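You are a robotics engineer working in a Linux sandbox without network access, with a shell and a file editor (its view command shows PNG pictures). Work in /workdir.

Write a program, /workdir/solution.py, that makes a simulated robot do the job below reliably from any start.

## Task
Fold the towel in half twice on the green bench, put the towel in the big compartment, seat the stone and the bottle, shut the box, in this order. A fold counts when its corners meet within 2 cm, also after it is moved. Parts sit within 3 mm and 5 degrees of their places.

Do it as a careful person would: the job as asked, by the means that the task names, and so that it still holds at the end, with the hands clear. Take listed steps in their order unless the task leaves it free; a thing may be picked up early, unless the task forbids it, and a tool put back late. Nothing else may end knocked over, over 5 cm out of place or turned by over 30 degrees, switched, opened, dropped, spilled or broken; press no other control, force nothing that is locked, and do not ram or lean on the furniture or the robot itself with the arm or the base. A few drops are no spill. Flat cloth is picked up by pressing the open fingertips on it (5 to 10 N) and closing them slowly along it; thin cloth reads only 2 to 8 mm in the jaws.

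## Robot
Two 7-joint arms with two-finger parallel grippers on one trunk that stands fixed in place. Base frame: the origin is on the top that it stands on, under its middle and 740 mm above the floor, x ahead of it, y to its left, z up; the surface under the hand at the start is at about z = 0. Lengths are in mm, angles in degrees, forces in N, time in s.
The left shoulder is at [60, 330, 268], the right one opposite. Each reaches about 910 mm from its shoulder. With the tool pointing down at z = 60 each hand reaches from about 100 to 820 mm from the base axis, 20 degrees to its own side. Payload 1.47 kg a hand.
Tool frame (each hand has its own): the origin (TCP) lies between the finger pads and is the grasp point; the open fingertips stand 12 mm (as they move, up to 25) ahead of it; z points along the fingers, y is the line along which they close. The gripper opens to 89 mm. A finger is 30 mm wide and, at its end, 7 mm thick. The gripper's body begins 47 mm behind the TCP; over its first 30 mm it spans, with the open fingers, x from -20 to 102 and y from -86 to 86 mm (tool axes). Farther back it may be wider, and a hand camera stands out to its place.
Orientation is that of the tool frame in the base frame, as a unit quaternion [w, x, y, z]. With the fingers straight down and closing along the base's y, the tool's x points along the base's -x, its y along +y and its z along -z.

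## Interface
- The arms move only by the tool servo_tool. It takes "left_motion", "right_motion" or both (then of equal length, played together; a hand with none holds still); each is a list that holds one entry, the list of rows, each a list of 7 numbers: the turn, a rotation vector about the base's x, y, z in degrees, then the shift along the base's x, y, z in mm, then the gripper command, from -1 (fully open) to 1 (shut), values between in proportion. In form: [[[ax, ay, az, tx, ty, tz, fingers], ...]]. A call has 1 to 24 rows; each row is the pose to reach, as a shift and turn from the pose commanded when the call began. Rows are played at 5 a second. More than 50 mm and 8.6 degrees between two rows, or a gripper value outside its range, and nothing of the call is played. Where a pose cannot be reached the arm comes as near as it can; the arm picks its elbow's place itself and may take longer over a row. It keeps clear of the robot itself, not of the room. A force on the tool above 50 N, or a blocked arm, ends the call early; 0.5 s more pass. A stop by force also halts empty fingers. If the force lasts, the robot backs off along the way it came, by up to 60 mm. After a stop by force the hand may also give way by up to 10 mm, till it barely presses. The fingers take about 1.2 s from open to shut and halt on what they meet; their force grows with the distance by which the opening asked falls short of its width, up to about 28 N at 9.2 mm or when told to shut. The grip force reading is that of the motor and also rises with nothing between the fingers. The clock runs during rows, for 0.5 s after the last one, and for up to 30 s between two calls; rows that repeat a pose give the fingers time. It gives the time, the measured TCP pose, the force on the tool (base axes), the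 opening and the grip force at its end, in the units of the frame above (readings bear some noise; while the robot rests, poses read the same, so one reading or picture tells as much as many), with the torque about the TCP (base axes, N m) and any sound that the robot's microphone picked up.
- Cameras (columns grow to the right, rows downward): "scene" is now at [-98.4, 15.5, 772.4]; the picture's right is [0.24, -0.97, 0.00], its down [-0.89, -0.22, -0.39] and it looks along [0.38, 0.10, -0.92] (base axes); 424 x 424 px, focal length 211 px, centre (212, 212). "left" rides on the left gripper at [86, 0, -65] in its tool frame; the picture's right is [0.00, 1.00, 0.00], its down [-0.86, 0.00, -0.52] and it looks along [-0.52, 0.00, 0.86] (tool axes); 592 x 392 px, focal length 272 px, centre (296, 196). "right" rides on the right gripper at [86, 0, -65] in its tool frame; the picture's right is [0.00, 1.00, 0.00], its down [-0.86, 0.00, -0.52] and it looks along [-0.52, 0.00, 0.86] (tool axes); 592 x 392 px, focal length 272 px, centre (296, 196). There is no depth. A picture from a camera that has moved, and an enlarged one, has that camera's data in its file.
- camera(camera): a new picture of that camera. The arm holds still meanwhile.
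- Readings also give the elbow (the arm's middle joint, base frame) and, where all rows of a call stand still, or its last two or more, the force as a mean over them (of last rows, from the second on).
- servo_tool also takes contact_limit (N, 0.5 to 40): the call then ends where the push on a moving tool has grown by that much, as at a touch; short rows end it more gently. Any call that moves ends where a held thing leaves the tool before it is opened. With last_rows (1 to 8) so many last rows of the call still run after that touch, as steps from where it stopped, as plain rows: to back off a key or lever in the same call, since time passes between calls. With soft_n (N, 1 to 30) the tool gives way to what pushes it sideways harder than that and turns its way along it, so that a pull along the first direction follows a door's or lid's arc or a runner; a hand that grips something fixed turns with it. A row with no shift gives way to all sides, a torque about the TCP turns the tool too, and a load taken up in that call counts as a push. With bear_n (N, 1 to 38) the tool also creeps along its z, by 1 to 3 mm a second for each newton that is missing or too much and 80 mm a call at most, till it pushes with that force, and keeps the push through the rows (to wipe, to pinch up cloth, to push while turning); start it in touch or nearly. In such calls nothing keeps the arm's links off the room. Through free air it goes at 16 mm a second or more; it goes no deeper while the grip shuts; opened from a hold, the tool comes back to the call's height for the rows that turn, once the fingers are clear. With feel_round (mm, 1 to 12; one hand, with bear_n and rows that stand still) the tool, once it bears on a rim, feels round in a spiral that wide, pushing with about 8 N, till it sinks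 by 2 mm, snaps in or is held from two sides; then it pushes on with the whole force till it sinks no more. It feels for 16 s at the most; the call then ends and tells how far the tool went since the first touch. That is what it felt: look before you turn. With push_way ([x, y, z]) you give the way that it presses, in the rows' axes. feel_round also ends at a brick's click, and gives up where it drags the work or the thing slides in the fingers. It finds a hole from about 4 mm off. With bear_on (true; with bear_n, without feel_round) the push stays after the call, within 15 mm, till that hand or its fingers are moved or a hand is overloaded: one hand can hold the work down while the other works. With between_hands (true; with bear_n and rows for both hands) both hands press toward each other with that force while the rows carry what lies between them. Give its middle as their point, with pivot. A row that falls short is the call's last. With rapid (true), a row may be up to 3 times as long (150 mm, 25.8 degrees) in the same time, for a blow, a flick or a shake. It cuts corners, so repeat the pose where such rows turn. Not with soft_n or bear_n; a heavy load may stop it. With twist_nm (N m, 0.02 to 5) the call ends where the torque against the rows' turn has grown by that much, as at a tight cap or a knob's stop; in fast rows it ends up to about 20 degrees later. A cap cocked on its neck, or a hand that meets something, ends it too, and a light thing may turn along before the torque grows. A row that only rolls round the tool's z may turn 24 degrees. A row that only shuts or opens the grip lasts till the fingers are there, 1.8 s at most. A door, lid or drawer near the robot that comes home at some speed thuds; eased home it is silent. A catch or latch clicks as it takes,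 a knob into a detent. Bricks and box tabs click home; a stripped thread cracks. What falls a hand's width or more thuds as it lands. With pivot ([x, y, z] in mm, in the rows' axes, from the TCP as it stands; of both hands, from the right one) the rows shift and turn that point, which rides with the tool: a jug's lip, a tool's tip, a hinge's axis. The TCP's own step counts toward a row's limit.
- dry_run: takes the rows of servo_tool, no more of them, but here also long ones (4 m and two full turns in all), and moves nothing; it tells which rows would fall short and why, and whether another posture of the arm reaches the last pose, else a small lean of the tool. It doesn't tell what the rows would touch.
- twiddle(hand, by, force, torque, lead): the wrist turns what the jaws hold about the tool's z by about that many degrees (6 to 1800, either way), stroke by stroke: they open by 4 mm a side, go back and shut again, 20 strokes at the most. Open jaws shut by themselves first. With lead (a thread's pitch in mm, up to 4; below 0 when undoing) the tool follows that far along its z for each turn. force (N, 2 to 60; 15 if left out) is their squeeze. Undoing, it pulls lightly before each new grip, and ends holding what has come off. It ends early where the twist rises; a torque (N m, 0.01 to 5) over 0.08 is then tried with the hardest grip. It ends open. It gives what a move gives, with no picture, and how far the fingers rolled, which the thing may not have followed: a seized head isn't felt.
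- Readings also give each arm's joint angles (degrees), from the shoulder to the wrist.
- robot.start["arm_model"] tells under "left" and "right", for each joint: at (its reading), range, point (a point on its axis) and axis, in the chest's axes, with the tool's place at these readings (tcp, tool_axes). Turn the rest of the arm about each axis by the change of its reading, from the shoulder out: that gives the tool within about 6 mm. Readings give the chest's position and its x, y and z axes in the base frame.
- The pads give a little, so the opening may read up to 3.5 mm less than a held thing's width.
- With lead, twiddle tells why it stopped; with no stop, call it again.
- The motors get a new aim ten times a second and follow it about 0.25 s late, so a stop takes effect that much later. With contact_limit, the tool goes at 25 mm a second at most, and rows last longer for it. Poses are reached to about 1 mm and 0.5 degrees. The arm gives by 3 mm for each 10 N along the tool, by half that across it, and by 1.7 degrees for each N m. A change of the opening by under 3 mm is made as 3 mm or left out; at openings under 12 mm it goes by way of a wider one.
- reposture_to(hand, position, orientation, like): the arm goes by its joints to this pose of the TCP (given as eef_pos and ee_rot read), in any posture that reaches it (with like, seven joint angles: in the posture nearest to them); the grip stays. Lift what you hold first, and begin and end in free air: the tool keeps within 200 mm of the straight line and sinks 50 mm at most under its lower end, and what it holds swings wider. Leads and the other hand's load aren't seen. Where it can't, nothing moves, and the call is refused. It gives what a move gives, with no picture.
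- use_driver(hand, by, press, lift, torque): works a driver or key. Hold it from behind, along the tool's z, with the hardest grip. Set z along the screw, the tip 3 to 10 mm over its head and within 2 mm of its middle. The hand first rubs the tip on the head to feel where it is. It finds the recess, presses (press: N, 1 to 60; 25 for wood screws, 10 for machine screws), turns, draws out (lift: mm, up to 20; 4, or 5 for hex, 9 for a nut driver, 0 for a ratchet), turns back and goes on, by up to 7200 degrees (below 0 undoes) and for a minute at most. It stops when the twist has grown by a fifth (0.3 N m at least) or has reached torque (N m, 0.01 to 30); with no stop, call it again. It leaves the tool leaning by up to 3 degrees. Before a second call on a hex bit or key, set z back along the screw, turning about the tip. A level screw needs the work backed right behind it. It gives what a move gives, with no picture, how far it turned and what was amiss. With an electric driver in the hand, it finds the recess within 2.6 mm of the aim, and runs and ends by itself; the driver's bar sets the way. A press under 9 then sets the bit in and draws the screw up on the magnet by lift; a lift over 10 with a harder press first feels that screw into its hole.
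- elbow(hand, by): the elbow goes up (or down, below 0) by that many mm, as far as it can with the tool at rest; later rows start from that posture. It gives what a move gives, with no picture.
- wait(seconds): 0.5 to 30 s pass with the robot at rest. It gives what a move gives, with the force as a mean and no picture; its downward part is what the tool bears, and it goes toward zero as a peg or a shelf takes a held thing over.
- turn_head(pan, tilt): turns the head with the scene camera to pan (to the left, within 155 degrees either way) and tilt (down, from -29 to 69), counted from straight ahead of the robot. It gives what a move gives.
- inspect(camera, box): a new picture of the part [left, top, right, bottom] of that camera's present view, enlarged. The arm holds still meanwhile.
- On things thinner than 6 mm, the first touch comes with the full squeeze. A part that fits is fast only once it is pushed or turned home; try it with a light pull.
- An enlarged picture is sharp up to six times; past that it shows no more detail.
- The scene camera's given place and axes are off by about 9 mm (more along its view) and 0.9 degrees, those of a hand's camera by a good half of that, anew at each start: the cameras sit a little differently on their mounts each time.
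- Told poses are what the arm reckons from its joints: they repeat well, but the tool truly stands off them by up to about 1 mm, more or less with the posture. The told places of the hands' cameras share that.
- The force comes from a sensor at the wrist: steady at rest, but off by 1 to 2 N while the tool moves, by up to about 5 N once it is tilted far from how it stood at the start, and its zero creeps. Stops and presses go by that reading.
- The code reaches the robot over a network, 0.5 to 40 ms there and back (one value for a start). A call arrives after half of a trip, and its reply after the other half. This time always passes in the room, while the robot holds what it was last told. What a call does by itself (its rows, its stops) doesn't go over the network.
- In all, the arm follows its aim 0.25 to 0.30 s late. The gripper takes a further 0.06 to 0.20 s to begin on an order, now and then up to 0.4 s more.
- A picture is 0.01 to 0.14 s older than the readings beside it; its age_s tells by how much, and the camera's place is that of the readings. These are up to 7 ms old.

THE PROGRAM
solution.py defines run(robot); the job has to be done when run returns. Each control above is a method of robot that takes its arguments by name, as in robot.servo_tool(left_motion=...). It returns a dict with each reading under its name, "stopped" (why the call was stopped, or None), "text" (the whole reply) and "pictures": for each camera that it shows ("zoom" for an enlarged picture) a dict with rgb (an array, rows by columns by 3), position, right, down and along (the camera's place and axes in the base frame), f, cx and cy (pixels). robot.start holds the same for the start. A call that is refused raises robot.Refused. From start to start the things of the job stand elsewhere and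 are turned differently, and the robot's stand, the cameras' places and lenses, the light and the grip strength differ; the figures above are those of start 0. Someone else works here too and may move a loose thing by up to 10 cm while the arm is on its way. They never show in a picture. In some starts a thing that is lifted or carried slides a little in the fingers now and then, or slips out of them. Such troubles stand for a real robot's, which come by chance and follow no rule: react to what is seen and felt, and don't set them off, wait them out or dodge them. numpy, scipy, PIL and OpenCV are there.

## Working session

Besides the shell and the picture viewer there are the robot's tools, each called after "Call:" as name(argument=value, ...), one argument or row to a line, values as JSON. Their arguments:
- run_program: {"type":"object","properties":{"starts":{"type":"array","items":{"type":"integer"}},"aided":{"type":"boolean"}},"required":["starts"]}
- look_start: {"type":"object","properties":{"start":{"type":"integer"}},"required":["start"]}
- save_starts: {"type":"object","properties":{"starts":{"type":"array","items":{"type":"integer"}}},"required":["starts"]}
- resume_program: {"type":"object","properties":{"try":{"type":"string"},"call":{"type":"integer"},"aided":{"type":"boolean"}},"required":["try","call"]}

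Start 0 reads:
time: 0.0
left_eef_pos: [68.2, 730.6, 273.5]
left_ee_rot: [0.0, 0.0, 1.0, 0.0]
left_wrist_force: [0.0, 0.0, 0.0]
left_moment: [0.0, 0.0, 0.0]
left_grip_width: 88.9
left_gripper_force: 0.1
left_joint angles: [-86.5, -14.8, -2.0, 124.8, -0.6, 70.0, 91.7]
left_elbow: [57.2, 306.2, 565.1]
right_eef_pos: [461.4, 34.5, 339.2]
right_ee_rot: [0.0, 0.0, 1.0, 0.001]
right_wrist_force: [0.0, 0.0, 0.0]
right_moment: [0.0, 0.0, 0.0]
right_grip_width: 88.9
right_gripper_force: 0.0
right_joint angles: [37.1, 13.2, 6.0, 82.4, -1.4, 84.5, -136.9]
right_elbow: [150.9, -255.0, 541.1]
chest position: [-0.0, -0.0, 268.0]
chest axes: [[1.0, 0.0004, 0.0], [-0.0004, 1.0, 0.0], [0.0, 0.0, 1.0]]
head pan, tilt: [14.1, 66.8]
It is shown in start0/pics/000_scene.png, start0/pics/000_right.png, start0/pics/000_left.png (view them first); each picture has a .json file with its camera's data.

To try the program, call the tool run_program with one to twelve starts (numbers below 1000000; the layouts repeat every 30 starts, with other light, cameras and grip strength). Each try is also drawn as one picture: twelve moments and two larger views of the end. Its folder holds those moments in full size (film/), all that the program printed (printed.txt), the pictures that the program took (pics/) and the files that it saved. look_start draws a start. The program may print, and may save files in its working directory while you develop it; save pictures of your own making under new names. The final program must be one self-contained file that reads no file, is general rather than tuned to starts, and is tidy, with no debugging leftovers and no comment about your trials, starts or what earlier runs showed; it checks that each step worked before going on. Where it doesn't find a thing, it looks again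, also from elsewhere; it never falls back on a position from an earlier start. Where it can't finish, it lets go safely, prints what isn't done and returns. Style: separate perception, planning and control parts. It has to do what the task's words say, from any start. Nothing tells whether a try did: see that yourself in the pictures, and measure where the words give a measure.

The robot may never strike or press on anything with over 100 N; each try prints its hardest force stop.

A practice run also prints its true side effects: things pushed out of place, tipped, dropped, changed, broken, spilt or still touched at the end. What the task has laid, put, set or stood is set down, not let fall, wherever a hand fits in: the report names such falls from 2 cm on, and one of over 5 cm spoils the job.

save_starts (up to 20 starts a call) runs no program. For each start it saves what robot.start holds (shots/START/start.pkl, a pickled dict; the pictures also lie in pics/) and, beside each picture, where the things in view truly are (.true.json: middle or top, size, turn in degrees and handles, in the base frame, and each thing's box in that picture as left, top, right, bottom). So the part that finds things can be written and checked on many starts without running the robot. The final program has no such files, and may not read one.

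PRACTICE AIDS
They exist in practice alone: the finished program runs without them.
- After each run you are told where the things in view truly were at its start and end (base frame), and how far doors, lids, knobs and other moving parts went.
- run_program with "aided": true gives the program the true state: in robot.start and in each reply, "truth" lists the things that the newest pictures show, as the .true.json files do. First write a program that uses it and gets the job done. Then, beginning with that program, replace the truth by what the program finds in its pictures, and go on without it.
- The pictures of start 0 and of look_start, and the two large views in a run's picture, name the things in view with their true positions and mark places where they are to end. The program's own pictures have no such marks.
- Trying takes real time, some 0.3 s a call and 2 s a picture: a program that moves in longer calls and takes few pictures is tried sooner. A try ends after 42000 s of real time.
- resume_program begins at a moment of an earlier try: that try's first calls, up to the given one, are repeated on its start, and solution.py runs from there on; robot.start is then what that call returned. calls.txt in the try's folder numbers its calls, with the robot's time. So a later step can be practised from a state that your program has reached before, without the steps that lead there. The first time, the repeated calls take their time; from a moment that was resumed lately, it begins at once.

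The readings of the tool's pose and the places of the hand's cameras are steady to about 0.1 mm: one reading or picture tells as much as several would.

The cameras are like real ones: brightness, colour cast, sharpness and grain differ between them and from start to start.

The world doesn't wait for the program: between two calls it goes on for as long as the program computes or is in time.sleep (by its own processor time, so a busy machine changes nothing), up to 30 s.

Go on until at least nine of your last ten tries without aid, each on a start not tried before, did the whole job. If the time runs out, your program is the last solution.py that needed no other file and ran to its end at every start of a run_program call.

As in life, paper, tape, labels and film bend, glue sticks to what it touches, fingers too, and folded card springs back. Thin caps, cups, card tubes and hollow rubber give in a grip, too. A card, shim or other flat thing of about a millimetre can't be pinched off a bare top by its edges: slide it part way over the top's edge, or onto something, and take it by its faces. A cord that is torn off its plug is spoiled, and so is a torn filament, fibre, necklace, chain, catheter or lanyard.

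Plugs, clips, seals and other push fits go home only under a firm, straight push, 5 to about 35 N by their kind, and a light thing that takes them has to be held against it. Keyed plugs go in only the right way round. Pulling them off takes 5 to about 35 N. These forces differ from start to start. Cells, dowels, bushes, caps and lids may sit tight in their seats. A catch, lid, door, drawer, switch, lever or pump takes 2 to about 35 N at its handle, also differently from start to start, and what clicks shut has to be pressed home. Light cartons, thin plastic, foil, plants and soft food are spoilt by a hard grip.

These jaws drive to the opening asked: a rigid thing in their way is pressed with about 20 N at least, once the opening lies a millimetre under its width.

```bash
cd /workdir; ls -laR . | head -50; for f in start0/pics/*.json; do echo $f; cat $f; echo; done; nproc; free -g; python3 -c "import numpy, scipy, cv2, PIL; print(numpy.__version__, scipy.__version__, cv2.__version__, PIL.__version__)"; python3 --version
```

```text
.:
total 16
drwxr-xr-x  4 agent agent 4096 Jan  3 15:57 .
drwxr-xr-x 22 root  root  4096 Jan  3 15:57 ..
drwxr-xr-x  2 agent agent 4096 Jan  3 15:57 pics
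drwxr-xr-x  3 agent agent 4096 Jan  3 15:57 start0

./pics:
total 8
drwxr-xr-x 2 agent agent 4096 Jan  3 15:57 .
drwxr-xr-x 4 agent agent 4096 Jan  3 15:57 ..

./start0:
total 12
drwxr-xr-x 3 agent agent 4096 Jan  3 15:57 .
drwxr-xr-x 4 agent agent 4096 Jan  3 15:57 ..
drwxr-xr-x 2 agent agent 4096 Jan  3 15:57 pics

./start0/pics:
total 868
drwxr-xr-x 2 agent agent   4096 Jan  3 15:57 .
drwxr-xr-x 3 agent agent   4096 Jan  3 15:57 ..
-rw-r--r-- 1 agent agent    192 Jan  1  1970 000_left.json
-rw-r--r-- 1 agent agent 317205 Jan  1  1970 000_left.png
-rw-r--r-- 1 agent agent    190 Jan  1  1970 000_right.json
-rw-r--r-- 1 agent agent 262764 Jan  1  1970 000_right.png
-rw-r--r-- 1 agent agent    193 Jan  1  1970 000_scene.json
-rw-r--r-- 1 agent agent 280405 Jan  1  1970 000_scene.png
start0/pics/000_left.json
{"position": [-18.6, 729.6, 336.8], "right": [0.0012, 1.0, 0.0001], "down": [0.8557, -0.001, 0.5174], "along": [0.5174, -0.0006, -0.8557], "f": 271.7, "cx": 296.0, "cy": 196.0, "age_s": 0.076}
start0/pics/000_right.json
{"position": [375.1, 35.1, 404.3], "right": [-0.0001, 1.0, 0.0009], "down": [0.8553, -0.0005, 0.518], "along": [0.518, 0.0008, -0.8553], "f": 271.7, "cx": 296.0, "cy": 196.0, "age_s": 0.079}
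start0/pics/000_scene.json
{"position": [-98.4, 15.5, 772.4], "right": [0.2441, -0.9697, 0.0], "down": [-0.891, -0.2243, -0.3946], "along": [0.3827, 0.0963, -0.9188], "f": 210.9, "cx": 212.0, "cy": 212.0, "age_s": 0.067}
2
               total        used        free      shared  buff/cache   available
Mem:               3           0           3           0           0           3
Swap:              0           0           0
2.3.5 1.16.1 4.12.0 12.3.0
Python 3.13.15
```

View /workdir/start0/pics/000_scene.png

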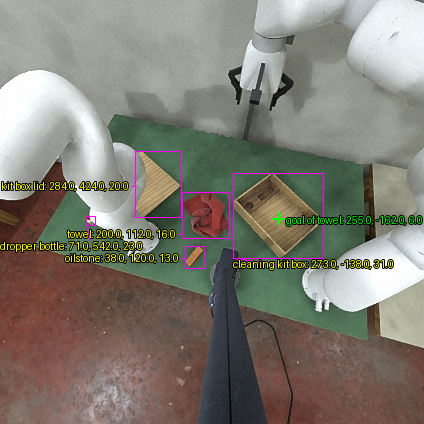

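View /workdir/start0/pics/000_right.png

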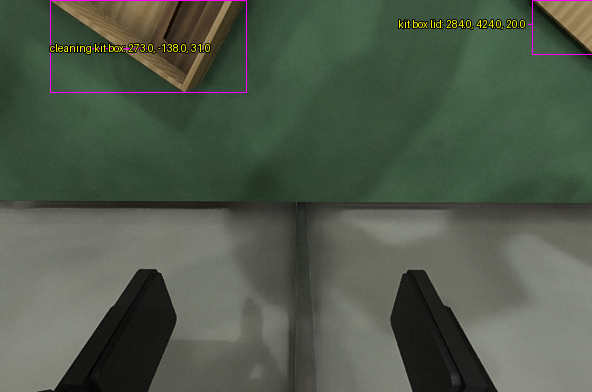

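View /workdir/start0/pics/000_left.png

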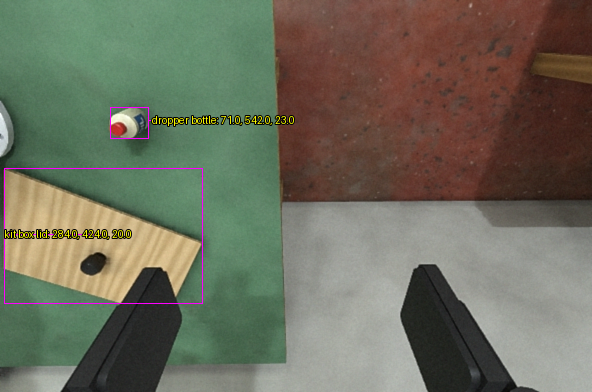

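Call:
save_starts(
  starts=[0,1,2,3,4,5,6,7,8,9,10,11,12,13,14,15,16,17,18,19],
)

```text
shots/0: start.pkl, pics/000_scene.true.json, pics/000_right.true.json, pics/000_left.true.json
shots/1: start.pkl, pics/000_scene.true.json, pics/000_right.true.json, pics/000_left.true.json
shots/2: start.pkl, pics/000_scene.true.json, pics/000_right.true.json, pics/000_left.true.json
shots/3: start.pkl, pics/000_scene.true.json, pics/000_right.true.json, pics/000_left.true.json
shots/4: start.pkl, pics/000_scene.true.json, pics/000_right.true.json, pics/000_left.true.json
shots/5: start.pkl, pics/000_scene.true.json, pics/000_right.true.json, pics/000_left.true.json
shots/6: start.pkl, pics/000_scene.true.json, pics/000_right.true.json, pics/000_left.true.json
shots/7: start.pkl, pics/000_scene.true.json, pics/000_right.true.json, pics/000_left.true.json
shots/8: start.pkl, pics/000_scene.true.json, pics/000_right.true.json, pics/000_left.true.json
shots/9: start.pkl, pics/000_scene.true.json, pics/000_right.true.json, pics/000_left.true.json
shots/10: start.pkl, pics/000_scene.true.json, pics/000_right.true.json, pics/000_left.true.json
shots/11: start.pkl, pics/000_scene.true.json, pics/000_right.true.json, pics/000_left.true.json
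shots/12: start.pkl, pics/000_scene.true.json, pics/000_right.true.json, pics/000_left.true.json
shots/13: start.pkl, pics/000_scene.true.json, pics/000_right.true.json, pics/000_left.true.json
shots/14: start.pkl, pics/000_scene.true.json, pics/000_right.true.json, pics/000_left.true.json
shots/15: start.pkl, pics/000_scene.true.json, pics/000_right.true.json, pics/000_left.true.json
shots/16: start.pkl, pics/000_scene.true.json, pics/000_right.true.json, pics/000_left.true.json
shots/17: start.pkl, pics/000_scene.true.json, pics/000_right.true.json, pics/000_left.true.json
shots/18: start.pkl, pics/000_scene.true.json, pics/000_right.true.json, pics/000_left.true.json
shots/19: start.pkl, pics/000_scene.true.json, pics/000_right.true.json, pics/000_left.true.json
```

Call:
look_start(
  start=1,
)

```text
time: 0.0
left_eef_pos: [385.9, -67.1, 327.0]
left_ee_rot: [0.0, 0.0, 1.0, 0.0]
left_wrist_force: [0.0, 0.0, 0.0]
left_moment: [0.0, 0.0, 0.0]
left_grip_width: 88.9
left_gripper_force: 0.0
left_joint angles: [47.1, 6.9, 3.8, 92.4, -0.5, 80.7, -129.0]
left_elbow: [117.0, 264.0, 553.1]
right_eef_pos: [381.8, -515.5, 289.1]
right_ee_rot: [0.001, 0.0, 1.0, 0.0]
right_wrist_force: [0.0, 0.0, 0.0]
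right_moment: [0.0, 0.0, 0.0]
right_grip_width: 88.9
right_gripper_force: 0.1
right_joint angles: [-64.1, -24.3, 28.6, 127.4, 11.9, 74.4, 139.2]
right_elbow: [48.0, -248.9, 554.1]
chest position: [-0.1, -0.1, 267.9]
chest axes: [[1.0, 0.0004, 0.0], [-0.0004, 1.0, 0.0], [0.0, 0.0, 1.0]]
head pan, tilt: [-21.3, 69.3]
pictures: runs/002_start1/pics/000_scene.png, runs/002_start1/pics/000_right.png, runs/002_start1/pics/000_left.png
```

```bash
cd /workdir; ls shots/0 shots/0/pics; for f in shots/0/pics/*.true.json shots/1/pics/*.true.json; do echo $f; cat $f; echo; done; python3 -c "
import pickle
d=pickle.load(open('shots/0/start.pkl','rb'))
for k,v in d.items():
    if k=='pictures':
        for c,p in v.items(): print(c,{a:(b.shape if a=='rgb' else b) for a,b in p.items()})
    else: print(k,':',v)
"
```

```text
shots/0:
pics
start.pkl

shots/0/pics:
000_left.json
000_left.png
000_left.true.json
000_right.json
000_right.png
000_right.true.json
000_scene.json
000_scene.png
000_scene.true.json
shots/0/pics/000_left.true.json
{"time_s": 0.0, "things": [{"name": "towel", "centre": [200.0, 112.0, 16.0], "corners": [[304.0, 122.0, 20.0], [236.0, 231.0, 1.0], [125.0, 137.0, 23.0], [187.0, 23.0, 1.0]], "top_z": 56.0, "own_corners": [[180.0, 106.0, 1.0], [164.0, 37.0, 12.0], [151.0, 84.0, 24.0], [236.0, 231.0, 1.0]], "lies_open": 0.26}, {"name": "green bench", "top": [274.0, 112.0, 0.0], "size": [1190.0, 690.0], "yaw": -90.0}, {"name": "big compartment", "top": [255.0, -162.0, 6.0], "size": [188.0, 188.0], "yaw": -37.0}, {"name": "cleaning kit box", "centre": [273.0, -138.0, 31.0], "size": [202.0, 264.0, 62.0], "yaw": -37.0, "tilt": 0, "foot_top_z": [0.0, 62.0]}, {"name": "oilstone", "centre": [38.0, 120.0, 13.0], "size": [75.0, 25.0, 25.0], "yaw": 157.0, "tilt": 0, "foot_top_z":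 [0.0, 25.0]}, {"name": "dropper bottle", "centre": [71.0, 542.0, 23.0], "size": [28.0, 28.0, 45.0], "yaw": 163.0, "tilt": 0, "foot_top_z": [0.0, 45.0], "box": [110, 107, 148, 138]}, {"name": "kit box lid", "centre": [284.0, 424.0, 20.0], "size": [202.0, 264.0, 39.0], "yaw": -29.0, "tilt": 0, "foot_top_z": [0.0, 39.0], "box": [4, 168, 202, 303]}]}
shots/0/pics/000_right.true.json
{"time_s": 0.0, "things": [{"name": "towel", "centre": [200.0, 112.0, 16.0], "corners": [[304.0, 122.0, 20.0], [236.0, 231.0, 1.0], [125.0, 137.0, 23.0], [187.0, 23.0, 1.0]], "top_z": 56.0, "own_corners": [[180.0, 106.0, 1.0], [164.0, 37.0, 12.0], [151.0, 84.0, 24.0], [236.0, 231.0, 1.0]], "lies_open": 0.26}, {"name": "green bench", "top": [274.0, 112.0, 0.0], "size": [1190.0, 690.0], "yaw": -90.0}, {"name": "big compartment", "top": [255.0, -162.0, 6.0], "size": [188.0, 188.0], "yaw": -37.0}, {"name": "cleaning kit box", "centre": [273.0, -138.0, 31.0], "size": [202.0, 264.0, 62.0], "yaw": -37.0, "tilt": 0, "foot_top_z": [0.0, 62.0], "box": [50, 0, 246, 92]}, {"name": "oilstone", "centre": [38.0, 120.0, 13.0], "size": [75.0, 25.0, 25.0], "yaw": 157.0, "tilt": 0, "foot_top_z": [0.0, 25.0]}, {"name": "dropper bottle", "centre": [71.0, 542.0, 23.0], "size": [28.0, 28.0, 45.0], "yaw": 163.0, "tilt": 0, "foot_top_z": [0.0, 45.0]}, {"name": "kit box lid", "centre": [284.0, 424.0, 20.0], "size": [202.0, 264.0, 39.0], "yaw": -29.0, "tilt": 0, "foot_top_z": [0.0, 39.0], "box": [532, 0, 592, 54]}]}
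shots/0/pics/000_scene.true.json
{"time_s": 0.0, "things": [{"name": "towel", "centre": [200.0, 112.0, 16.0], "corners": [[304.0, 122.0, 20.0], [236.0, 231.0, 1.0], [125.0, 137.0, 23.0], [187.0, 23.0, 1.0]], "top_z": 56.0, "own_corners": [[180.0, 106.0, 1.0], [164.0, 37.0, 12.0], [151.0, 84.0, 24.0], [236.0, 231.0, 1.0]], "lies_open": 0.26, "box": [182, 192, 229, 238]}, {"name": "green bench", "top": [274.0, 112.0, 0.0], "size": [1190.0, 690.0], "yaw": -90.0}, {"name": "big compartment", "top": [255.0, -162.0, 6.0], "size": [188.0, 188.0], "yaw": -37.0}, {"name": "cleaning kit box", "centre": [273.0, -138.0, 31.0], "size": [202.0, 264.0, 62.0], "yaw": -37.0, "tilt": 0, "foot_top_z": [0.0, 62.0], "box": [233, 173, 323, 258]}, {"name": "oilstone", "centre": [38.0, 120.0, 13.0], "size": [75.0, 25.0, 25.0], "yaw": 157.0, "tilt": 0, "foot_top_z": [0.0, 25.0], "box": [185, 246, 204, 268]}, {"name": "dropper bottle", "centre": [71.0, 542.0, 23.0], "size": [28.0, 28.0, 45.0], "yaw": 163.0, "tilt": 0, "foot_top_z": [0.0, 45.0], "box": [86, 216, 95, 225]}, {"name": "kit box lid", "centre": [284.0, 424.0, 20.0], "size": [202.0, 264.0, 39.0], "yaw": -29.0, "tilt": 0, "foot_top_z": [0.0, 39.0], "box": [135, 151, 181, 217]}]}
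shots/1/pics/000_left.true.json
{"time_s": 0.0, "things": [{"name": "towel", "centre": [238.0, -217.0, 16.0], "corners": [[340.0, -255.0, 16.0], [314.0, -128.0, 1.0], [174.0, -157.0, 21.0], [200.0, -307.0, 1.0]], "top_z": 58.0, "own_corners": [[220.0, -220.0, 1.0], [170.0, -253.0, 15.0], [188.0, -258.0, 22.0], [314.0, -128.0, 1.0]], "lies_open": 0.28, "box": [92, 0, 245, 73]}, {"name": "green bench", "top": [283.0, -219.0, 0.0], "size": [1190.0, 690.0], "yaw": -91.0}, {"name": "cleaning kit box", "centre": [173.0, -586.0, 31.0], "size": [202.0, 264.0, 62.0], "yaw": -38.0, "tilt": 0, "foot_top_z": [0.0, 62.0]}, {"name": "oilstone", "centre": [55.0, -127.0, 13.0], "size": [75.0, 25.0, 25.0], "yaw": 38.0, "tilt": 0, "foot_top_z": [0.0, 25.0]}, {"name": "kit box lid", "centre": [391.0, 21.0, 20.0], "size": [202.0, 264.0, 39.0], "yaw": 170.0, "tilt": 0, "foot_top_z": [0.0, 39.0], "box": [255, 0, 486, 187]}]}
shots/1/pics/000_right.true.json
{"time_s": 0.0, "things": [{"name": "towel", "centre": [238.0, -217.0, 16.0], "corners": [[340.0, -255.0, 16.0], [314.0, -128.0, 1.0], [174.0, -157.0, 21.0], [200.0, -307.0, 1.0]], "top_z": 58.0, "own_corners": [[220.0, -220.0, 1.0], [170.0, -253.0, 15.0], [188.0, -258.0, 22.0], [314.0, -128.0, 1.0]], "lies_open": 0.28, "box": [499, 0, 592, 81]}, {"name": "green bench", "top": [283.0, -219.0, 0.0], "size": [1190.0, 690.0], "yaw": -91.0}, {"name": "cleaning kit box", "centre": [173.0, -586.0, 31.0], "size": [202.0, 264.0, 62.0], "yaw": -38.0, "tilt": 0, "foot_top_z": [0.0, 62.0], "box": [170, 0, 315, 76]}, {"name": "oilstone", "centre": [55.0, -127.0, 13.0], "size": [75.0, 25.0, 25.0], "yaw": 38.0, "tilt": 0, "foot_top_z": [0.0, 25.0]}, {"name": "kit box lid", "centre": [391.0, 21.0, 20.0], "size": [202.0, 264.0, 39.0], "yaw": 170.0, "tilt":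 0, "foot_top_z": [0.0, 39.0], "box": [563, 135, 592, 179]}]}
shots/1/pics/000_scene.true.json
{"time_s": 0.0, "things": [{"name": "towel", "centre": [238.0, -217.0, 16.0], "corners": [[340.0, -255.0, 16.0], [314.0, -128.0, 1.0], [174.0, -157.0, 21.0], [200.0, -307.0, 1.0]], "top_z": 58.0, "own_corners": [[220.0, -220.0, 1.0], [170.0, -253.0, 15.0], [188.0, -258.0, 22.0], [314.0, -128.0, 1.0]], "lies_open": 0.28, "box": [201, 168, 246, 206]}, {"name": "green bench", "top": [283.0, -219.0, 0.0], "size": [1190.0, 690.0], "yaw": -91.0}, {"name": "cleaning kit box", "centre": [173.0, -586.0, 31.0], "size": [202.0, 264.0, 62.0], "yaw": -38.0, "tilt": 0, "foot_top_z": [0.0, 62.0], "box": [306, 154, 341, 202]}, {"name": "oilstone", "centre": [55.0, -127.0, 13.0], "size": [75.0, 25.0, 25.0], "yaw": 38.0, "tilt": 0, "foot_top_z": [0.0, 25.0], "box": [213, 225, 231, 240]}, {"name": "kit box lid", "centre": [391.0, 21.0, 20.0], "size": [202.0, 264.0, 39.0], "yaw": 170.0, "tilt": 0, "foot_top_z": [0.0, 39.0], "box": [135, 156, 197, 203]}]}
stopped : None
text : time: 0.0
left_eef_pos: [68.2, 730.6, 273.5]
left_ee_rot: [0.0, 0.0, 1.0, 0.0]
left_wrist_force: [0.0, 0.0, 0.0]
left_moment: [0.0, 0.0, 0.0]
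left_grip_width: 88.9
left_gripper_force: 0.1
left_joint angles: [-86.5, -14.8, -2.0, 124.8, -0.6, 70.0, 91.7]
left_elbow: [57.2, 306.2, 565.1]
right_eef_pos: [461.4, 34.5, 339.2]
right_ee_rot: [0.0, 0.0, 1.0, 0.001]
right_wrist_force: [0.0, 0.0, 0.0]
right_moment: [0.0, 0.0, 0.0]
right_grip_width: 88.9
right_gripper_force: 0.0
right_joint angles: [37.1, 13.2, 6.0, 82.4, -1.4, 84.5, -136.9]
right_elbow: [150.9, -255.0, 541.1]
chest position: [-0.0, -0.0, 268.0]
chest axes: [[1.0, 0.0004, 0.0], [-0.0004, 1.0, 0.0], [0.0, 0.0, 1.0]]
head pan, tilt: [14.1, 66.8]
time : 0.0
left_eef_pos : [68.2, 730.6, 273.5]
left_ee_rot : [0.0, 0.0, 1.0, 0.0]
left_wrist_force : [0.0, 0.0, 0.0]
left_moment : [0.0, 0.0, 0.0]
left_grip_width : 88.9
left_gripper_force : 0.1
left_joint angles : [-86.5, -14.8, -2.0, 124.8, -0.6, 70.0, 91.7]
left_elbow : [57.2, 306.2, 565.1]
right_eef_pos : [461.4, 34.5, 339.2]
right_ee_rot : [0.0, 0.0, 1.0, 0.001]
right_wrist_force : [0.0, 0.0, 0.0]
right_moment : [0.0, 0.0, 0.0]
right_grip_width : 88.9
right_gripper_force : 0.0
right_joint angles : [37.1, 13.2, 6.0, 82.4, -1.4, 84.5, -136.9]
right_elbow : [150.9, -255.0, 541.1]
chest position : [-0.0, -0.0, 268.0]
chest axes : [[1.0, 0.0004, 0.0], [-0.0004, 1.0, 0.0], [0.0, 0.0, 1.0]]
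head pan, tilt : [14.1, 66.8]
scene {'position': array([-98.4,  15.5, 772.4]), 'right': array([ 0.2441, -0.9697,  0.    ]), 'down': array([-0.891 , -0.2243, -0.3946]), 'along': array([ 0.3827,  0.0963, -0.9188]), 'f': 210.9, 'cx': 212.0, 'cy': 212.0, 'age_s': 0.067, 'rgb': (424, 424, 3)}
right {'position': array([375.1,  35.1, 404.3]), 'right': array([-1.e-04,  1.e+00,  9.e-04]), 'down': array([ 8.553e-01, -5.000e-04,  5.180e-01]), 'along': array([ 5.180e-01,  8.000e-04, -8.553e-01]), 'f': 271.7, 'cx': 296.0, 'cy': 196.0, 'age_s': 0.079, 'rgb': (392, 592, 3)}
left {'position': array([-18.6, 729.6, 336.8]), 'right': array([1.2e-03, 1.0e+00, 1.0e-04]), 'down': array([ 0.8557, -0.001 ,  0.5174]), 'along': array([ 5.174e-01, -6.000e-04, -8.557e-01]), 'f': 271.7, 'cx': 296.0, 'cy': 196.0, 'age_s': 0.076, 'rgb': (392, 592, 3)}
arm_model : {'left': {'at': [-86.51, -14.76, -2.05, 124.78, -0.56, 69.96, 91.67], 'range': [[-175.0, 175.0], [-116.0, 118.0], [-175.0, 175.0], [-3.0, 181.0], [-175.0, 175.0], [-95.0, 178.0], [-175.0, 175.0]], 'point': [[60.0, 330.0, 0.0], [60.0, 330.0, 0.0], [55.5, 255.5, 283.4], [56.7, 306.3, 296.7], [66.2, 654.4, 252.2], [66.2, 654.4, 252.2], [68.5, 730.4, 155.2]], 'axis': [[0.0, 0.0, -1.0], [-0.9981, 0.0609, 0.0], [0.0155, 0.2543, -0.967], [-0.9996, 0.0263, -0.0091], [-0.0279, -0.9391, 0.3425], [-0.9996, 0.0297, 0.0], [0.0, -0.0002, 1.0]], 'slides': [False, False, False, False, False, False, False], 'tcp': [68.5, 730.5, 5.4], 'tool_axes': [[-1.0, 0.0005, 0.0], [0.0005, 1.0, 0.0002], [0.0, 0.0002, -1.0]]}, 'right': {'at': [37.13, 13.18, 6.02, 82.36, -1.36, 84.48, -136.89], 'range': [[-175.0, 175.0], [-116.0, 118.0], [-175.0, 175.0], [-3.0, 181.0], [-175.0, 175.0], [-95.0, 178.0], [-175.0, 175.0]], 'point': [[60.0, -330.0, 0.0], [60.0, -330.0, 0.0], [113.3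, -289.7, 285.3], [150.5, -254.6, 273.4], [405.9, -17.8, 317.9], [405.9, -17.8, 317.9], [461.5, 34.2, 221.0]], 'axis': [[0.0, 0.0, 1.0], [-0.6037, 0.7972, 0.0], [0.1818, 0.1376, 0.9737], [-0.6818, 0.7311, 0.0239], [0.7265, 0.6806, -0.0952], [-0.6837, 0.7298, 0.0003], [0.0005, 0.0009, -1.0]], 'slides': [False, False, False, False, False, False, False], 'tcp': [461.5, 34.4, 71.2], 'tool_axes': [[-1.0, -0.0003, -0.0005], [-0.0003, 1.0, 0.0009], [0.0005, 0.0009, -1.0]]}}
```

View /workdir/runs/002_start1/pics/000_scene.png

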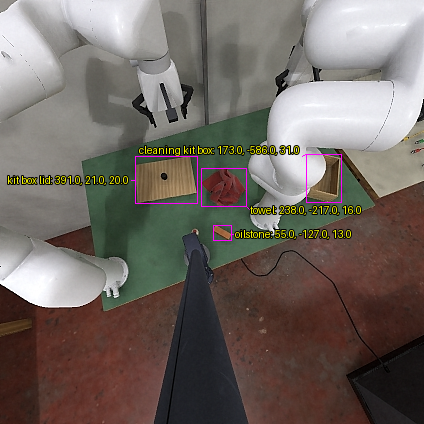

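```bash
cd /workdir; mkdir -p dev; cat > dev/survey.py <<'E'
import json,pickle,numpy as np,cv2,glob
ims=[]
for s in range(20):
    d=pickle.load(open(f'shots/{s}/start.pkl','rb'))
    things={}
    for c in ['scene','left','right']:
        for t in json.load(open(f'shots/{s}/pics/000_{c}.true.json'))['things']:
            things[t['name']]=t
    print('---',s,d['left_eef_pos'],d['right_eef_pos'],d['head pan, tilt'],d['pictures']['scene']['position'],d['pictures']['scene']['f'],d['pictures']['left']['f'])
    for n,t in things.items():
        print('  ',n,{k:v for k,v in t.items() if k not in('name','box','foot_top_z','corners')})
    im=d['pictures']['scene']['rgb'][:,:,::-1].copy()
    cv2.putText(im,str(s),(5,415),0,0.8,(0,255,255),2)
    ims.append(im)
for k in range(2):
    a=ims[k*10:k*10+10]+[np.zeros_like(ims[0])]*2
    cv2.imwrite(f'dev/survey{k}.png',np.vstack([np.hstack(a[i*4:i*4+4]) for i in range(3)]))
E
python3 dev/survey.py
```

```text
--- 0 [68.2, 730.6, 273.5] [461.4, 34.5, 339.2] [14.1, 66.8] [-98.4  15.5 772.4] 210.9 271.7
   towel {'centre': [200.0, 112.0, 16.0], 'top_z': 56.0, 'own_corners': [[180.0, 106.0, 1.0], [164.0, 37.0, 12.0], [151.0, 84.0, 24.0], [236.0, 231.0, 1.0]], 'lies_open': 0.26}
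   green bench {'top': [274.0, 112.0, 0.0], 'size': [1190.0, 690.0], 'yaw': -90.0}
   big compartment {'top': [255.0, -162.0, 6.0], 'size': [188.0, 188.0], 'yaw': -37.0}
   cleaning kit box {'centre': [273.0, -138.0, 31.0], 'size': [202.0, 264.0, 62.0], 'yaw': -37.0, 'tilt': 0}
   oilstone {'centre': [38.0, 120.0, 13.0], 'size': [75.0, 25.0, 25.0], 'yaw': 157.0, 'tilt': 0}
   dropper bottle {'centre': [71.0, 542.0, 23.0], 'size': [28.0, 28.0, 45.0], 'yaw': 163.0, 'tilt': 0}
   kit box lid {'centre': [284.0, 424.0, 20.0], 'size': [202.0, 264.0, 39.0], 'yaw': -29.0, 'tilt': 0}
--- 1 [385.9, -67.1, 327.0] [381.8, -515.5, 289.1] [-21.3, 69.3] [-104.4  -21.8  769.7] 185.0 271.7
   towel {'centre': [238.0, -217.0, 16.0], 'top_z': 58.0, 'own_corners': [[220.0, -220.0, 1.0], [170.0, -253.0, 15.0], [188.0, -258.0, 22.0], [314.0, -128.0, 1.0]], 'lies_open': 0.28}
   green bench {'top': [283.0, -219.0, 0.0], 'size': [1190.0, 690.0], 'yaw': -91.0}
   cleaning kit box {'centre': [173.0, -586.0, 31.0], 'size': [202.0, 264.0, 62.0], 'yaw': -38.0, 'tilt': 0}
   oilstone {'centre': [55.0, -127.0, 13.0], 'size': [75.0, 25.0, 25.0], 'yaw': 38.0, 'tilt': 0}
   kit box lid {'centre': [391.0, 21.0, 20.0], 'size': [202.0, 264.0, 39.0], 'yaw': 170.0, 'tilt': 0}
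--- 2 [389.1, -44.6, 324.7] [378.5, -419.9, 339.5] [-11.4, 66.4] [-97.2 -12.6 772.8] 164.6 271.7
   towel {'centre': [263.0, -210.0, 16.0], 'top_z': 54.0, 'own_corners': [[285.0, -199.0, 1.0], [306.0, -176.0, 23.0], [284.0, -136.0, 14.0], [218.0, -295.0, 1.0]], 'lies_open': 0.28}
   green bench {'top': [126.0, -187.0, 0.0], 'size': [1190.0, 690.0], 'yaw': 89.0}
   big compartment {'top': [328.0, 191.0, 6.0], 'size': [188.0, 188.0], 'yaw': 164.0}
   cleaning kit box {'centre': [320.0, 162.0, 31.0], 'size': [202.0, 264.0, 62.0], 'yaw': 164.0, 'tilt': 0}
   oilstone {'centre': [425.0, -170.0, 13.0], 'size': [75.0, 25.0, 25.0], 'yaw': -143.0, 'tilt': 0}
   dropper bottle {'centre': [346.0, -352.0, 23.0], 'size': [28.0, 28.0, 45.0], 'yaw': -98.0, 'tilt': 0}
   kit box lid {'centre': [41.0, -532.0, 20.0], 'size': [202.0, 264.0, 39.0], 'yaw': 89.0, 'tilt': 0}
--- 3 [386.7, -63.4, 291.0] [389.8, -508.6, 288.3] [-19.4, 71.6] [-107.   -18.5  767.3] 171.7 271.7
   towel {'centre': [317.0, -187.0, 16.0], 'top_z': 60.0, 'own_corners': [[339.0, -185.0, 1.0], [356.0, -121.0, 7.0], [337.0, -122.0, 7.0], [261.0, -284.0, 1.0]], 'lies_open': 0.29}
   green bench {'top': [196.0, -212.0, 0.0], 'size': [1190.0, 690.0], 'yaw': 95.0}
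   big compartment {'top': [252.0, 51.0, 6.0], 'size': [188.0, 188.0], 'yaw': -15.0}
   cleaning kit box {'centre': [260.0, 81.0, 31.0], 'size': [202.0, 264.0, 62.0], 'yaw': -15.0, 'tilt': 0}
   oilstone {'centre': [355.0, -324.0, 13.0], 'size': [75.0, 25.0, 25.0], 'yaw': -89.0, 'tilt': 0}
   dropper bottle {'centre': [453.0, -502.0, 23.0], 'size': [28.0, 28.0, 45.0], 'yaw': -139.0, 'tilt': 0}
   kit box lid {'centre': [170.0, -620.0, 20.0], 'size': [202.0, 264.0, 39.0], 'yaw': -135.0, 'tilt': 0}
--- 4 [462.3, -16.6, 317.8] [219.3, -697.4, 288.1] [-18.4, 68.8] [-102.5  -19.1  770.2] 161.7 271.7
   towel {'centre': [258.0, -100.0, 17.0], 'top_z': 61.0, 'own_corners': [[274.0, -101.0, 1.0], [311.0, -44.0, 6.0], [302.0, -35.0, 6.0], [199.0, -192.0, 1.0]], 'lies_open': 0.26}
   green bench {'top': [172.0, -148.0, 0.0], 'size': [1190.0, 690.0], 'yaw': 93.0}
   big compartment {'top': [274.0, 177.0, 6.0], 'size': [188.0, 188.0], 'yaw': -132.0}
   cleaning kit box {'centre': [297.0, 156.0, 31.0], 'size': [202.0, 264.0, 62.0], 'yaw': -132.0, 'tilt': 0}
   oilstone {'centre': [435.0, -209.0, 13.0], 'size': [75.0, 25.0, 25.0], 'yaw': 27.0, 'tilt': 0}
   dropper bottle {'centre': [230.0, -328.0, 23.0], 'size': [28.0, 28.0, 45.0], 'yaw': -27.0, 'tilt': 0}
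   kit box lid {'centre': [255.0, -597.0, 20.0], 'size': [202.0, 264.0, 39.0], 'yaw': 80.0, 'tilt': 0}
--- 5 [500.5, 326.0, 282.5] [527.9, -83.0, 346.8] [7.7, 68.8] [-99.2   8.3 768.1] 167.0 271.7
   towel {'centre': [252.0, 42.0, 18.0], 'top_z': 59.0, 'own_corners': [[270.0, 50.0, 1.0], [282.0, 113.0, 26.0], [289.0, 98.0, 42.0], [212.0, -70.0, 1.0]], 'lies_open': 0.26}
   green bench {'top': [150.0, 38.0, 0.0], 'size': [1190.0, 690.0], 'yaw': 96.0}
   big compartment {'top': [295.0, 355.0, 6.0], 'size': [188.0, 188.0], 'yaw': -2.0}
   cleaning kit box {'centre': [296.0, 386.0, 31.0], 'size': [202.0, 264.0, 62.0], 'yaw': -2.0, 'tilt': 0}
   oilstone {'centre': [411.0, -6.0, 13.0], 'size': [75.0, 25.0, 25.0], 'yaw': 30.0, 'tilt': 0}
   dropper bottle {'centre': [412.0, -352.0, 23.0], 'size': [28.0, 28.0, 45.0], 'yaw': 126.0, 'tilt': 0}
   kit box lid {'centre': [335.0, -181.0, 20.0], 'size': [202.0, 264.0, 39.0], 'yaw': 96.0, 'tilt': 0}
--- 6 [461.5, -39.4, 257.0] [341.0, -526.0, 308.3] [-9.5, 66.8] [-97.4 -10.4 772.4] 181.5 271.7
   towel {'centre': [362.0, -228.0, 15.0], 'top_z': 51.0, 'own_corners': [[379.0, -208.0, 1.0], [401.0, -161.0, 12.0], [402.0, -211.0, 26.0], [313.0, -344.0, 1.0]], 'lies_open': 0.28}
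   green bench {'top': [199.0, -209.0, 0.0], 'size': [1190.0, 690.0], 'yaw': 96.0}
   big compartment {'top': [193.0, 124.0, 6.0], 'size': [188.0, 188.0], 'yaw': -162.0}
   cleaning kit box {'centre': [203.0, 95.0, 31.0], 'size': [202.0, 264.0, 62.0], 'yaw': -162.0, 'tilt': 0}
   oilstone {'centre': [477.0, -340.0, 13.0], 'size': [75.0, 25.0, 25.0], 'yaw': -31.0, 'tilt': 0}
   dropper bottle {'centre': [473.0, -469.0, 23.0], 'size': [28.0, 28.0, 45.0], 'yaw': -20.0, 'tilt': 0}
   kit box lid {'centre': [307.0, -517.0, 20.0], 'size': [202.0, 264.0, 39.0], 'yaw': 172.0, 'tilt': 0}
--- 7 [519.1, 366.6, 293.2] [537.3, -27.1, 301.2] [10.7, 63.7] [-93.2  12.6 776. ] 178.5 271.7
   towel {'centre': [245.0, 151.0, 14.0], 'top_z': 51.0, 'own_corners': [[224.0, 144.0, 1.0], [199.0, 108.0, 24.0], [198.0, 90.0, 19.0], [312.0, 257.0, 1.0]], 'lies_open': 0.29}
   green bench {'top': [304.0, 104.0, 0.0], 'size': [1190.0, 690.0], 'yaw': -94.0}
   big compartment {'top': [284.0, -271.0, 6.0], 'size': [188.0, 188.0], 'yaw': -39.0}
   cleaning kit box {'centre': [303.0, -247.0, 31.0], 'size': [202.0, 264.0, 62.0], 'yaw': -39.0, 'tilt': 0}
   oilstone {'centre': [70.0, 151.0, 13.0], 'size': [75.0, 25.0, 25.0], 'yaw': 37.0, 'tilt': 0}
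   kit box lid {'centre': [407.0, 464.0, 20.0], 'size': [202.0, 264.0, 39.0], 'yaw': -141.0, 'tilt': 0}
--- 8 [462.7, 15.9, 315.5] [201.0, -704.8, 348.2] [-1.3, 68.8] [-99.5  -1.5 770.3] 211.3 271.7
   towel {'centre': [220.0, -145.0, 15.0], 'top_z': 51.0, 'own_corners': [[241.0, -145.0, 1.0], [281.0, -96.0, 4.0], [270.0, -136.0, 23.0], [138.0, -231.0, 1.0]], 'lies_open': 0.28}
   green bench {'top': [175.0, -183.0, 0.0], 'size': [1190.0, 690.0], 'yaw': 95.0}
   big compartment {'top': [188.0, 89.0, 6.0], 'size': [188.0, 188.0], 'yaw': 7.0}
   cleaning kit box {'centre': [184.0, 120.0, 31.0], 'size': [202.0, 264.0, 62.0], 'yaw': 7.0, 'tilt': 0}
   oilstone {'centre': [387.0, -29.0, 13.0], 'size': [75.0, 25.0, 25.0], 'yaw': -171.0, 'tilt': 0}
   dropper bottle {'centre': [503.0, -595.0, 23.0], 'size': [28.0, 28.0, 45.0], 'yaw': -45.0, 'tilt': 0}
   kit box lid {'centre': [301.0, -436.0, 20.0], 'size': [202.0, 264.0, 39.0], 'yaw': 86.0, 'tilt': 0}
--- 9 [389.8, -36.7, 283.5] [346.4, -407.3, 330.3] [-7.0, 66.2] [-96.2  -7.8 773. ] 161.9 271.7
   towel {'centre': [295.0, -204.0, 19.0], 'top_z': 67.0, 'own_corners': [[319.0, -198.0, 1.0], [331.0, -134.0, 28.0], [317.0, -149.0, 35.0], [276.0, -322.0, 1.0]], 'lies_open': 0.28}
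   green bench {'top': [158.0, -168.0, 0.0], 'size': [1190.0, 690.0], 'yaw': 96.0}
   big compartment {'top': [235.0, 107.0, 6.0], 'size': [188.0, 188.0], 'yaw': -118.0}
   cleaning kit box {'centre': [263.0, 93.0, 31.0], 'size': [202.0, 264.0, 62.0], 'yaw': -118.0, 'tilt': 0}
   oilstone {'centre': [426.0, -408.0, 13.0], 'size': [75.0, 25.0, 25.0], 'yaw': 169.0, 'tilt': 0}
   dropper bottle {'centre': [289.0, -273.0, 23.0], 'size': [28.0, 28.0, 45.0], 'yaw': 132.0, 'tilt': 0}
   kit box lid {'centre': [243.0, -575.0, 20.0], 'size': [202.0, 264.0, 39.0], 'yaw': 97.0, 'tilt': 0}
--- 10 [461.0, -44.1, 253.5] [68.3, -730.1, 358.0] [-22.0, 67.1] [-101.6  -23.6  772. ] 157.8 271.7
   towel {'centre': [313.0, -142.0, 18.0], 'top_z': 59.0, 'own_corners': [[331.0, -134.0, 1.0], [345.0, -89.0, 25.0], [344.0, -82.0, 29.0], [264.0, -241.0, 1.0]], 'lies_open': 0.26}
   green bench {'top': [162.0, -165.0, 0.0], 'size': [1190.0, 690.0], 'yaw': 87.0}
   big compartment {'top': [221.0, 153.0, 6.0], 'size': [188.0, 188.0], 'yaw': -110.0}
   cleaning kit box {'centre': [250.0, 142.0, 31.0], 'size': [202.0, 264.0, 62.0], 'yaw': -110.0, 'tilt': 0}
   oilstone {'centre': [295.0, -299.0, 13.0], 'size': [75.0, 25.0, 25.0], 'yaw': -113.0, 'tilt': 0}
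   dropper bottle {'centre': [298.0, -406.0, 23.0], 'size': [28.0, 28.0, 45.0], 'yaw': -178.0, 'tilt': 0}
   kit box lid {'centre': [95.0, -567.0, 20.0], 'size': [202.0, 264.0, 39.0], 'yaw': -38.0, 'tilt': 0}
--- 11 [388.0, -47.0, 310.0] [440.3, -465.8, 280.4] [-18.1, 63.5] [-95.2 -21.1 776.1] 172.6 271.7
   towel {'centre': [198.0, -188.0, 17.0], 'top_z': 59.0, 'own_corners': [[172.0, -194.0, 1.0], [156.0, -264.0, 21.0], [151.0, -234.0, 22.0], [273.0, -93.0, 1.0]], 'lies_open': 0.25}
   green bench {'top': [269.0, -220.0, 0.0], 'size': [1190.0, 690.0], 'yaw': -92.0}
   cleaning kit box {'centre': [259.0, -557.0, 31.0], 'size': [202.0, 264.0, 62.0], 'yaw': 26.0, 'tilt': 0}
   oilstone {'centre': [17.0, -143.0, 13.0], 'size': [75.0, 25.0, 25.0], 'yaw': -98.0, 'tilt': 0}
   dropper bottle {'centre': [27.0, 167.0, 23.0], 'size': [28.0, 28.0, 45.0], 'yaw': 43.0, 'tilt': 0}
   kit box lid {'centre': [225.0, 62.0, 20.0], 'size': [202.0, 264.0, 39.0], 'yaw': 89.0, 'tilt': 0}
--- 12 [390.1, -31.2, 332.9] [203.0, -704.2, 329.4] [-23.5, 69.5] [-105.5  -23.8  769.4] 170.9 271.7
   towel {'centre': [312.0, -173.0, 17.0], 'top_z': 51.0, 'own_corners': [[333.0, -167.0, 1.0], [371.0, -119.0, 12.0], [370.0, -162.0, 26.0], [246.0, -274.0, 1.0]], 'lies_open': 0.27}
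   green bench {'top': [161.0, -174.0, 0.0], 'size': [1190.0, 690.0], 'yaw': 87.0}
   big compartment {'top': [312.0, 158.0, 6.0], 'size': [188.0, 188.0], 'yaw': -18.0}
   cleaning kit box {'centre': [322.0, 188.0, 31.0], 'size': [202.0, 264.0, 62.0], 'yaw': -18.0, 'tilt': 0}
   oilstone {'centre': [182.0, -347.0, 13.0], 'size': [75.0, 25.0, 25.0], 'yaw': 22.0, 'tilt': 0}
   dropper bottle {'centre': [434.0, -297.0, 23.0], 'size': [28.0, 28.0, 45.0], 'yaw': -116.0, 'tilt': 0}
   kit box lid {'centre': [151.0, -562.0, 20.0], 'size': [202.0, 264.0, 39.0], 'yaw': -164.0, 'tilt': 0}
--- 13 [462.4, -19.7, 290.5] [357.1, -376.4, 334.5] [-12.4, 69.5] [-102.   -12.8  769.5] 192.6 271.7
   towel {'centre': [204.0, -130.0, 17.0], 'top_z': 52.0, 'own_corners': [[186.0, -134.0, 1.0], [167.0, -165.0, 19.0], [150.0, -185.0, 16.0], [255.0, -27.0, 1.0]], 'lies_open': 0.26}
   green bench {'top': [280.0, -114.0, 0.0], 'size': [1190.0, 690.0], 'yaw': -89.0}
   big compartment {'top': [269.0, -403.0, 6.0], 'size': [188.0, 188.0], 'yaw': -25.0}
   cleaning kit box {'centre': [282.0, -375.0, 31.0], 'size': [202.0, 264.0, 62.0], 'yaw': -25.0, 'tilt': 0}
   oilstone {'centre': [319.0, 101.0, 13.0], 'size': [75.0, 25.0, 25.0], 'yaw': -16.0, 'tilt': 0}
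   dropper bottle {'centre': [62.0, 117.0, 23.0], 'size': [28.0, 28.0, 45.0], 'yaw': 156.0, 'tilt': 0}
   kit box lid {'centre': [274.0, 273.0, 20.0], 'size': [202.0, 264.0, 39.0], 'yaw': -79.0, 'tilt': 0}
--- 14 [388.9, -46.2, 323.6] [412.3, -445.4, 305.1] [-17.5, 65.0] [-97.  -19.8 774.4] 169.8 271.7
   towel {'centre': [204.0, -149.0, 18.0], 'top_z': 58.0, 'own_corners': [[186.0, -159.0, 1.0], [185.0, -228.0, 18.0], [191.0, -217.0, 14.0], [250.0, -73.0, 1.0]], 'lies_open': 0.24}
   green bench {'top': [298.0, -143.0, 0.0], 'size': [1190.0, 690.0], 'yaw': -89.0}
   big compartment {'top': [345.0, -383.0, 6.0], 'size': [188.0, 188.0], 'yaw': 142.0}
   cleaning kit box {'centre': [326.0, -407.0, 31.0], 'size': [202.0, 264.0, 62.0], 'yaw': 142.0, 'tilt': 0}
   oilstone {'centre': [75.0, -78.0, 13.0], 'size': [75.0, 25.0, 25.0], 'yaw': 0.0, 'tilt': 0}
   dropper bottle {'centre': [310.0, 62.0, 23.0], 'size': [28.0, 28.0, 45.0], 'yaw': 34.0, 'tilt': 0}
   kit box lid {'centre': [362.0, 231.0, 20.0], 'size': [202.0, 264.0, 39.0], 'yaw': 87.0, 'tilt': 0}
--- 15 [388.5, -51.0, 284.4] [68.7, -730.5, 264.8] [-2.8, 69.7] [-101.    -2.8  769.3] 172.8 271.7
   towel {'centre': [230.0, -130.0, 16.0], 'top_z': 50.0, 'own_corners': [[249.0, -126.0, 1.0], [281.0, -99.0, 27.0], [282.0, -97.0, 27.0], [157.0, -223.0, 1.0]], 'lies_open': 0.26}
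   green bench {'top': [156.0, -174.0, 0.0], 'size': [1190.0, 690.0], 'yaw': 96.0}
   big compartment {'top': [244.0, 143.0, 6.0], 'size': [188.0, 188.0], 'yaw': 128.0}
   cleaning kit box {'centre': [220.0, 124.0, 31.0], 'size': [202.0, 264.0, 62.0], 'yaw': 128.0, 'tilt': 0}
   oilstone {'centre': [446.0, -339.0, 13.0], 'size': [75.0, 25.0, 25.0], 'yaw': -32.0, 'tilt': 0}
   dropper bottle {'centre': [192.0, -363.0, 23.0], 'size': [28.0, 28.0, 45.0], 'yaw': 122.0, 'tilt': 0}
   kit box lid {'centre': [327.0, -545.0, 20.0], 'size': [202.0, 264.0, 39.0], 'yaw': 85.0, 'tilt': 0}
--- 16 [462.3, -20.3, 283.7] [359.4, -453.5, 255.7] [-8.1, 68.2] [-99.3  -8.7 770.8] 159.5 271.7
   towel {'centre': [292.0, -169.0, 16.0], 'top_z': 54.0, 'own_corners': [[313.0, -167.0, 1.0], [352.0, -137.0, 18.0], [347.0, -132.0, 24.0], [219.0, -271.0, 1.0]], 'lies_open': 0.28}
   green bench {'top': [201.0, -202.0, 0.0], 'size': [1190.0, 690.0], 'yaw': 94.0}
   big compartment {'top': [217.0, 79.0, 6.0], 'size': [188.0, 188.0], 'yaw': -149.0}
   cleaning kit box {'centre': [233.0, 52.0, 31.0], 'size': [202.0, 264.0, 62.0], 'yaw': -149.0, 'tilt': 0}
   oilstone {'centre': [459.0, -191.0, 13.0], 'size': [75.0, 25.0, 25.0], 'yaw': -173.0, 'tilt': 0}
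   dropper bottle {'centre': [413.0, -310.0, 23.0], 'size': [28.0, 28.0, 45.0], 'yaw': 96.0, 'tilt': 0}
   kit box lid {'centre': [342.0, -531.0, 20.0], 'size': [202.0, 264.0, 39.0], 'yaw': -152.0, 'tilt': 0}
--- 17 [335.9, 414.9, 344.5] [463.0, -7.4, 262.5] [10.0, 69.3] [-101.1   10.4  769.7] 173.9 271.7
   towel {'centre': [211.0, 126.0, 17.0], 'top_z': 62.0, 'own_corners': [[190.0, 114.0, 1.0], [176.0, 45.0, 30.0], [179.0, 72.0, 34.0], [273.0, 227.0, 1.0]], 'lies_open': 0.26}
   green bench {'top': [295.0, 84.0, 0.0], 'size': [1190.0, 690.0], 'yaw': -93.0}
   big compartment {'top': [229.0, -147.0, 6.0], 'size': [188.0, 188.0], 'yaw': -83.0}
   cleaning kit box {'centre': [260.0, -143.0, 31.0], 'size': [202.0, 264.0, 62.0], 'yaw': -83.0, 'tilt': 0}
   oilstone {'centre': [175.0, 242.0, 13.0], 'size': [75.0, 25.0, 25.0], 'yaw': -33.0, 'tilt': 0}
   dropper bottle {'centre': [52.0, 232.0, 23.0], 'size': [28.0, 28.0, 45.0], 'yaw': 127.0, 'tilt': 0}
   kit box lid {'centre': [367.0, 524.0, 20.0], 'size': [202.0, 264.0, 39.0], 'yaw': 83.0, 'tilt': 0}
--- 18 [461.1, -38.1, 256.9] [413.7, -495.9, 293.0] [-14.5, 71.0] [-104.6  -14.2  768. ] 185.2 271.7
   towel {'centre': [288.0, -200.0, 16.0], 'top_z': 49.0, 'own_corners': [[313.0, -198.0, 1.0], [343.0, -189.0, 24.0], [335.0, -154.0, 21.0], [227.0, -262.0, 1.0]], 'lies_open': 0.25}
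   green bench {'top': [186.0, -147.0, 0.0], 'size': [1190.0, 690.0], 'yaw': 95.0}
   big compartment {'top': [186.0, 105.0, 6.0], 'size': [188.0, 188.0], 'yaw': -83.0}
   cleaning kit box {'centre': [217.0, 109.0, 31.0], 'size': [202.0, 264.0, 62.0], 'yaw': -83.0, 'tilt': 0}
   oilstone {'centre': [432.0, -174.0, 13.0], 'size': [75.0, 25.0, 25.0], 'yaw': -177.0, 'tilt': 0}
   dropper bottle {'centre': [425.0, -412.0, 23.0], 'size': [28.0, 28.0, 45.0], 'yaw': -4.0, 'tilt': 0}
   kit box lid {'centre': [289.0, -551.0, 20.0], 'size': [202.0, 264.0, 39.0], 'yaw': -171.0, 'tilt': 0}
--- 19 [462.7, -1.2, 322.1] [436.8, -485.3, 268.4] [-17.5, 70.5] [-104.8  -17.5  768.5] 208.9 271.7
   towel {'centre': [291.0, -171.0, 14.0], 'top_z': 54.0, 'own_corners': [[273.0, -173.0, 1.0], [237.0, -217.0, 13.0], [243.0, -240.0, 10.0], [372.0, -79.0, 1.0]], 'lies_open': 0.3}
   green bench {'top': [314.0, -164.0, 0.0], 'size': [1190.0, 690.0], 'yaw': -87.0}
   cleaning kit box {'centre': [255.0, -574.0, 31.0], 'size': [202.0, 264.0, 62.0], 'yaw': -89.0, 'tilt': 0}
   oilstone {'centre': [37.0, 219.0, 13.0], 'size': [75.0, 25.0, 25.0], 'yaw': 171.0, 'tilt': 0}
   dropper bottle {'centre': [377.0, -21.0, 23.0], 'size': [28.0, 28.0, 45.0], 'yaw': -50.0, 'tilt': 0}
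   kit box lid {'centre': [258.0, 199.0, 20.0], 'size': [202.0, 264.0, 39.0], 'yaw': 176.0, 'tilt': 0}
```

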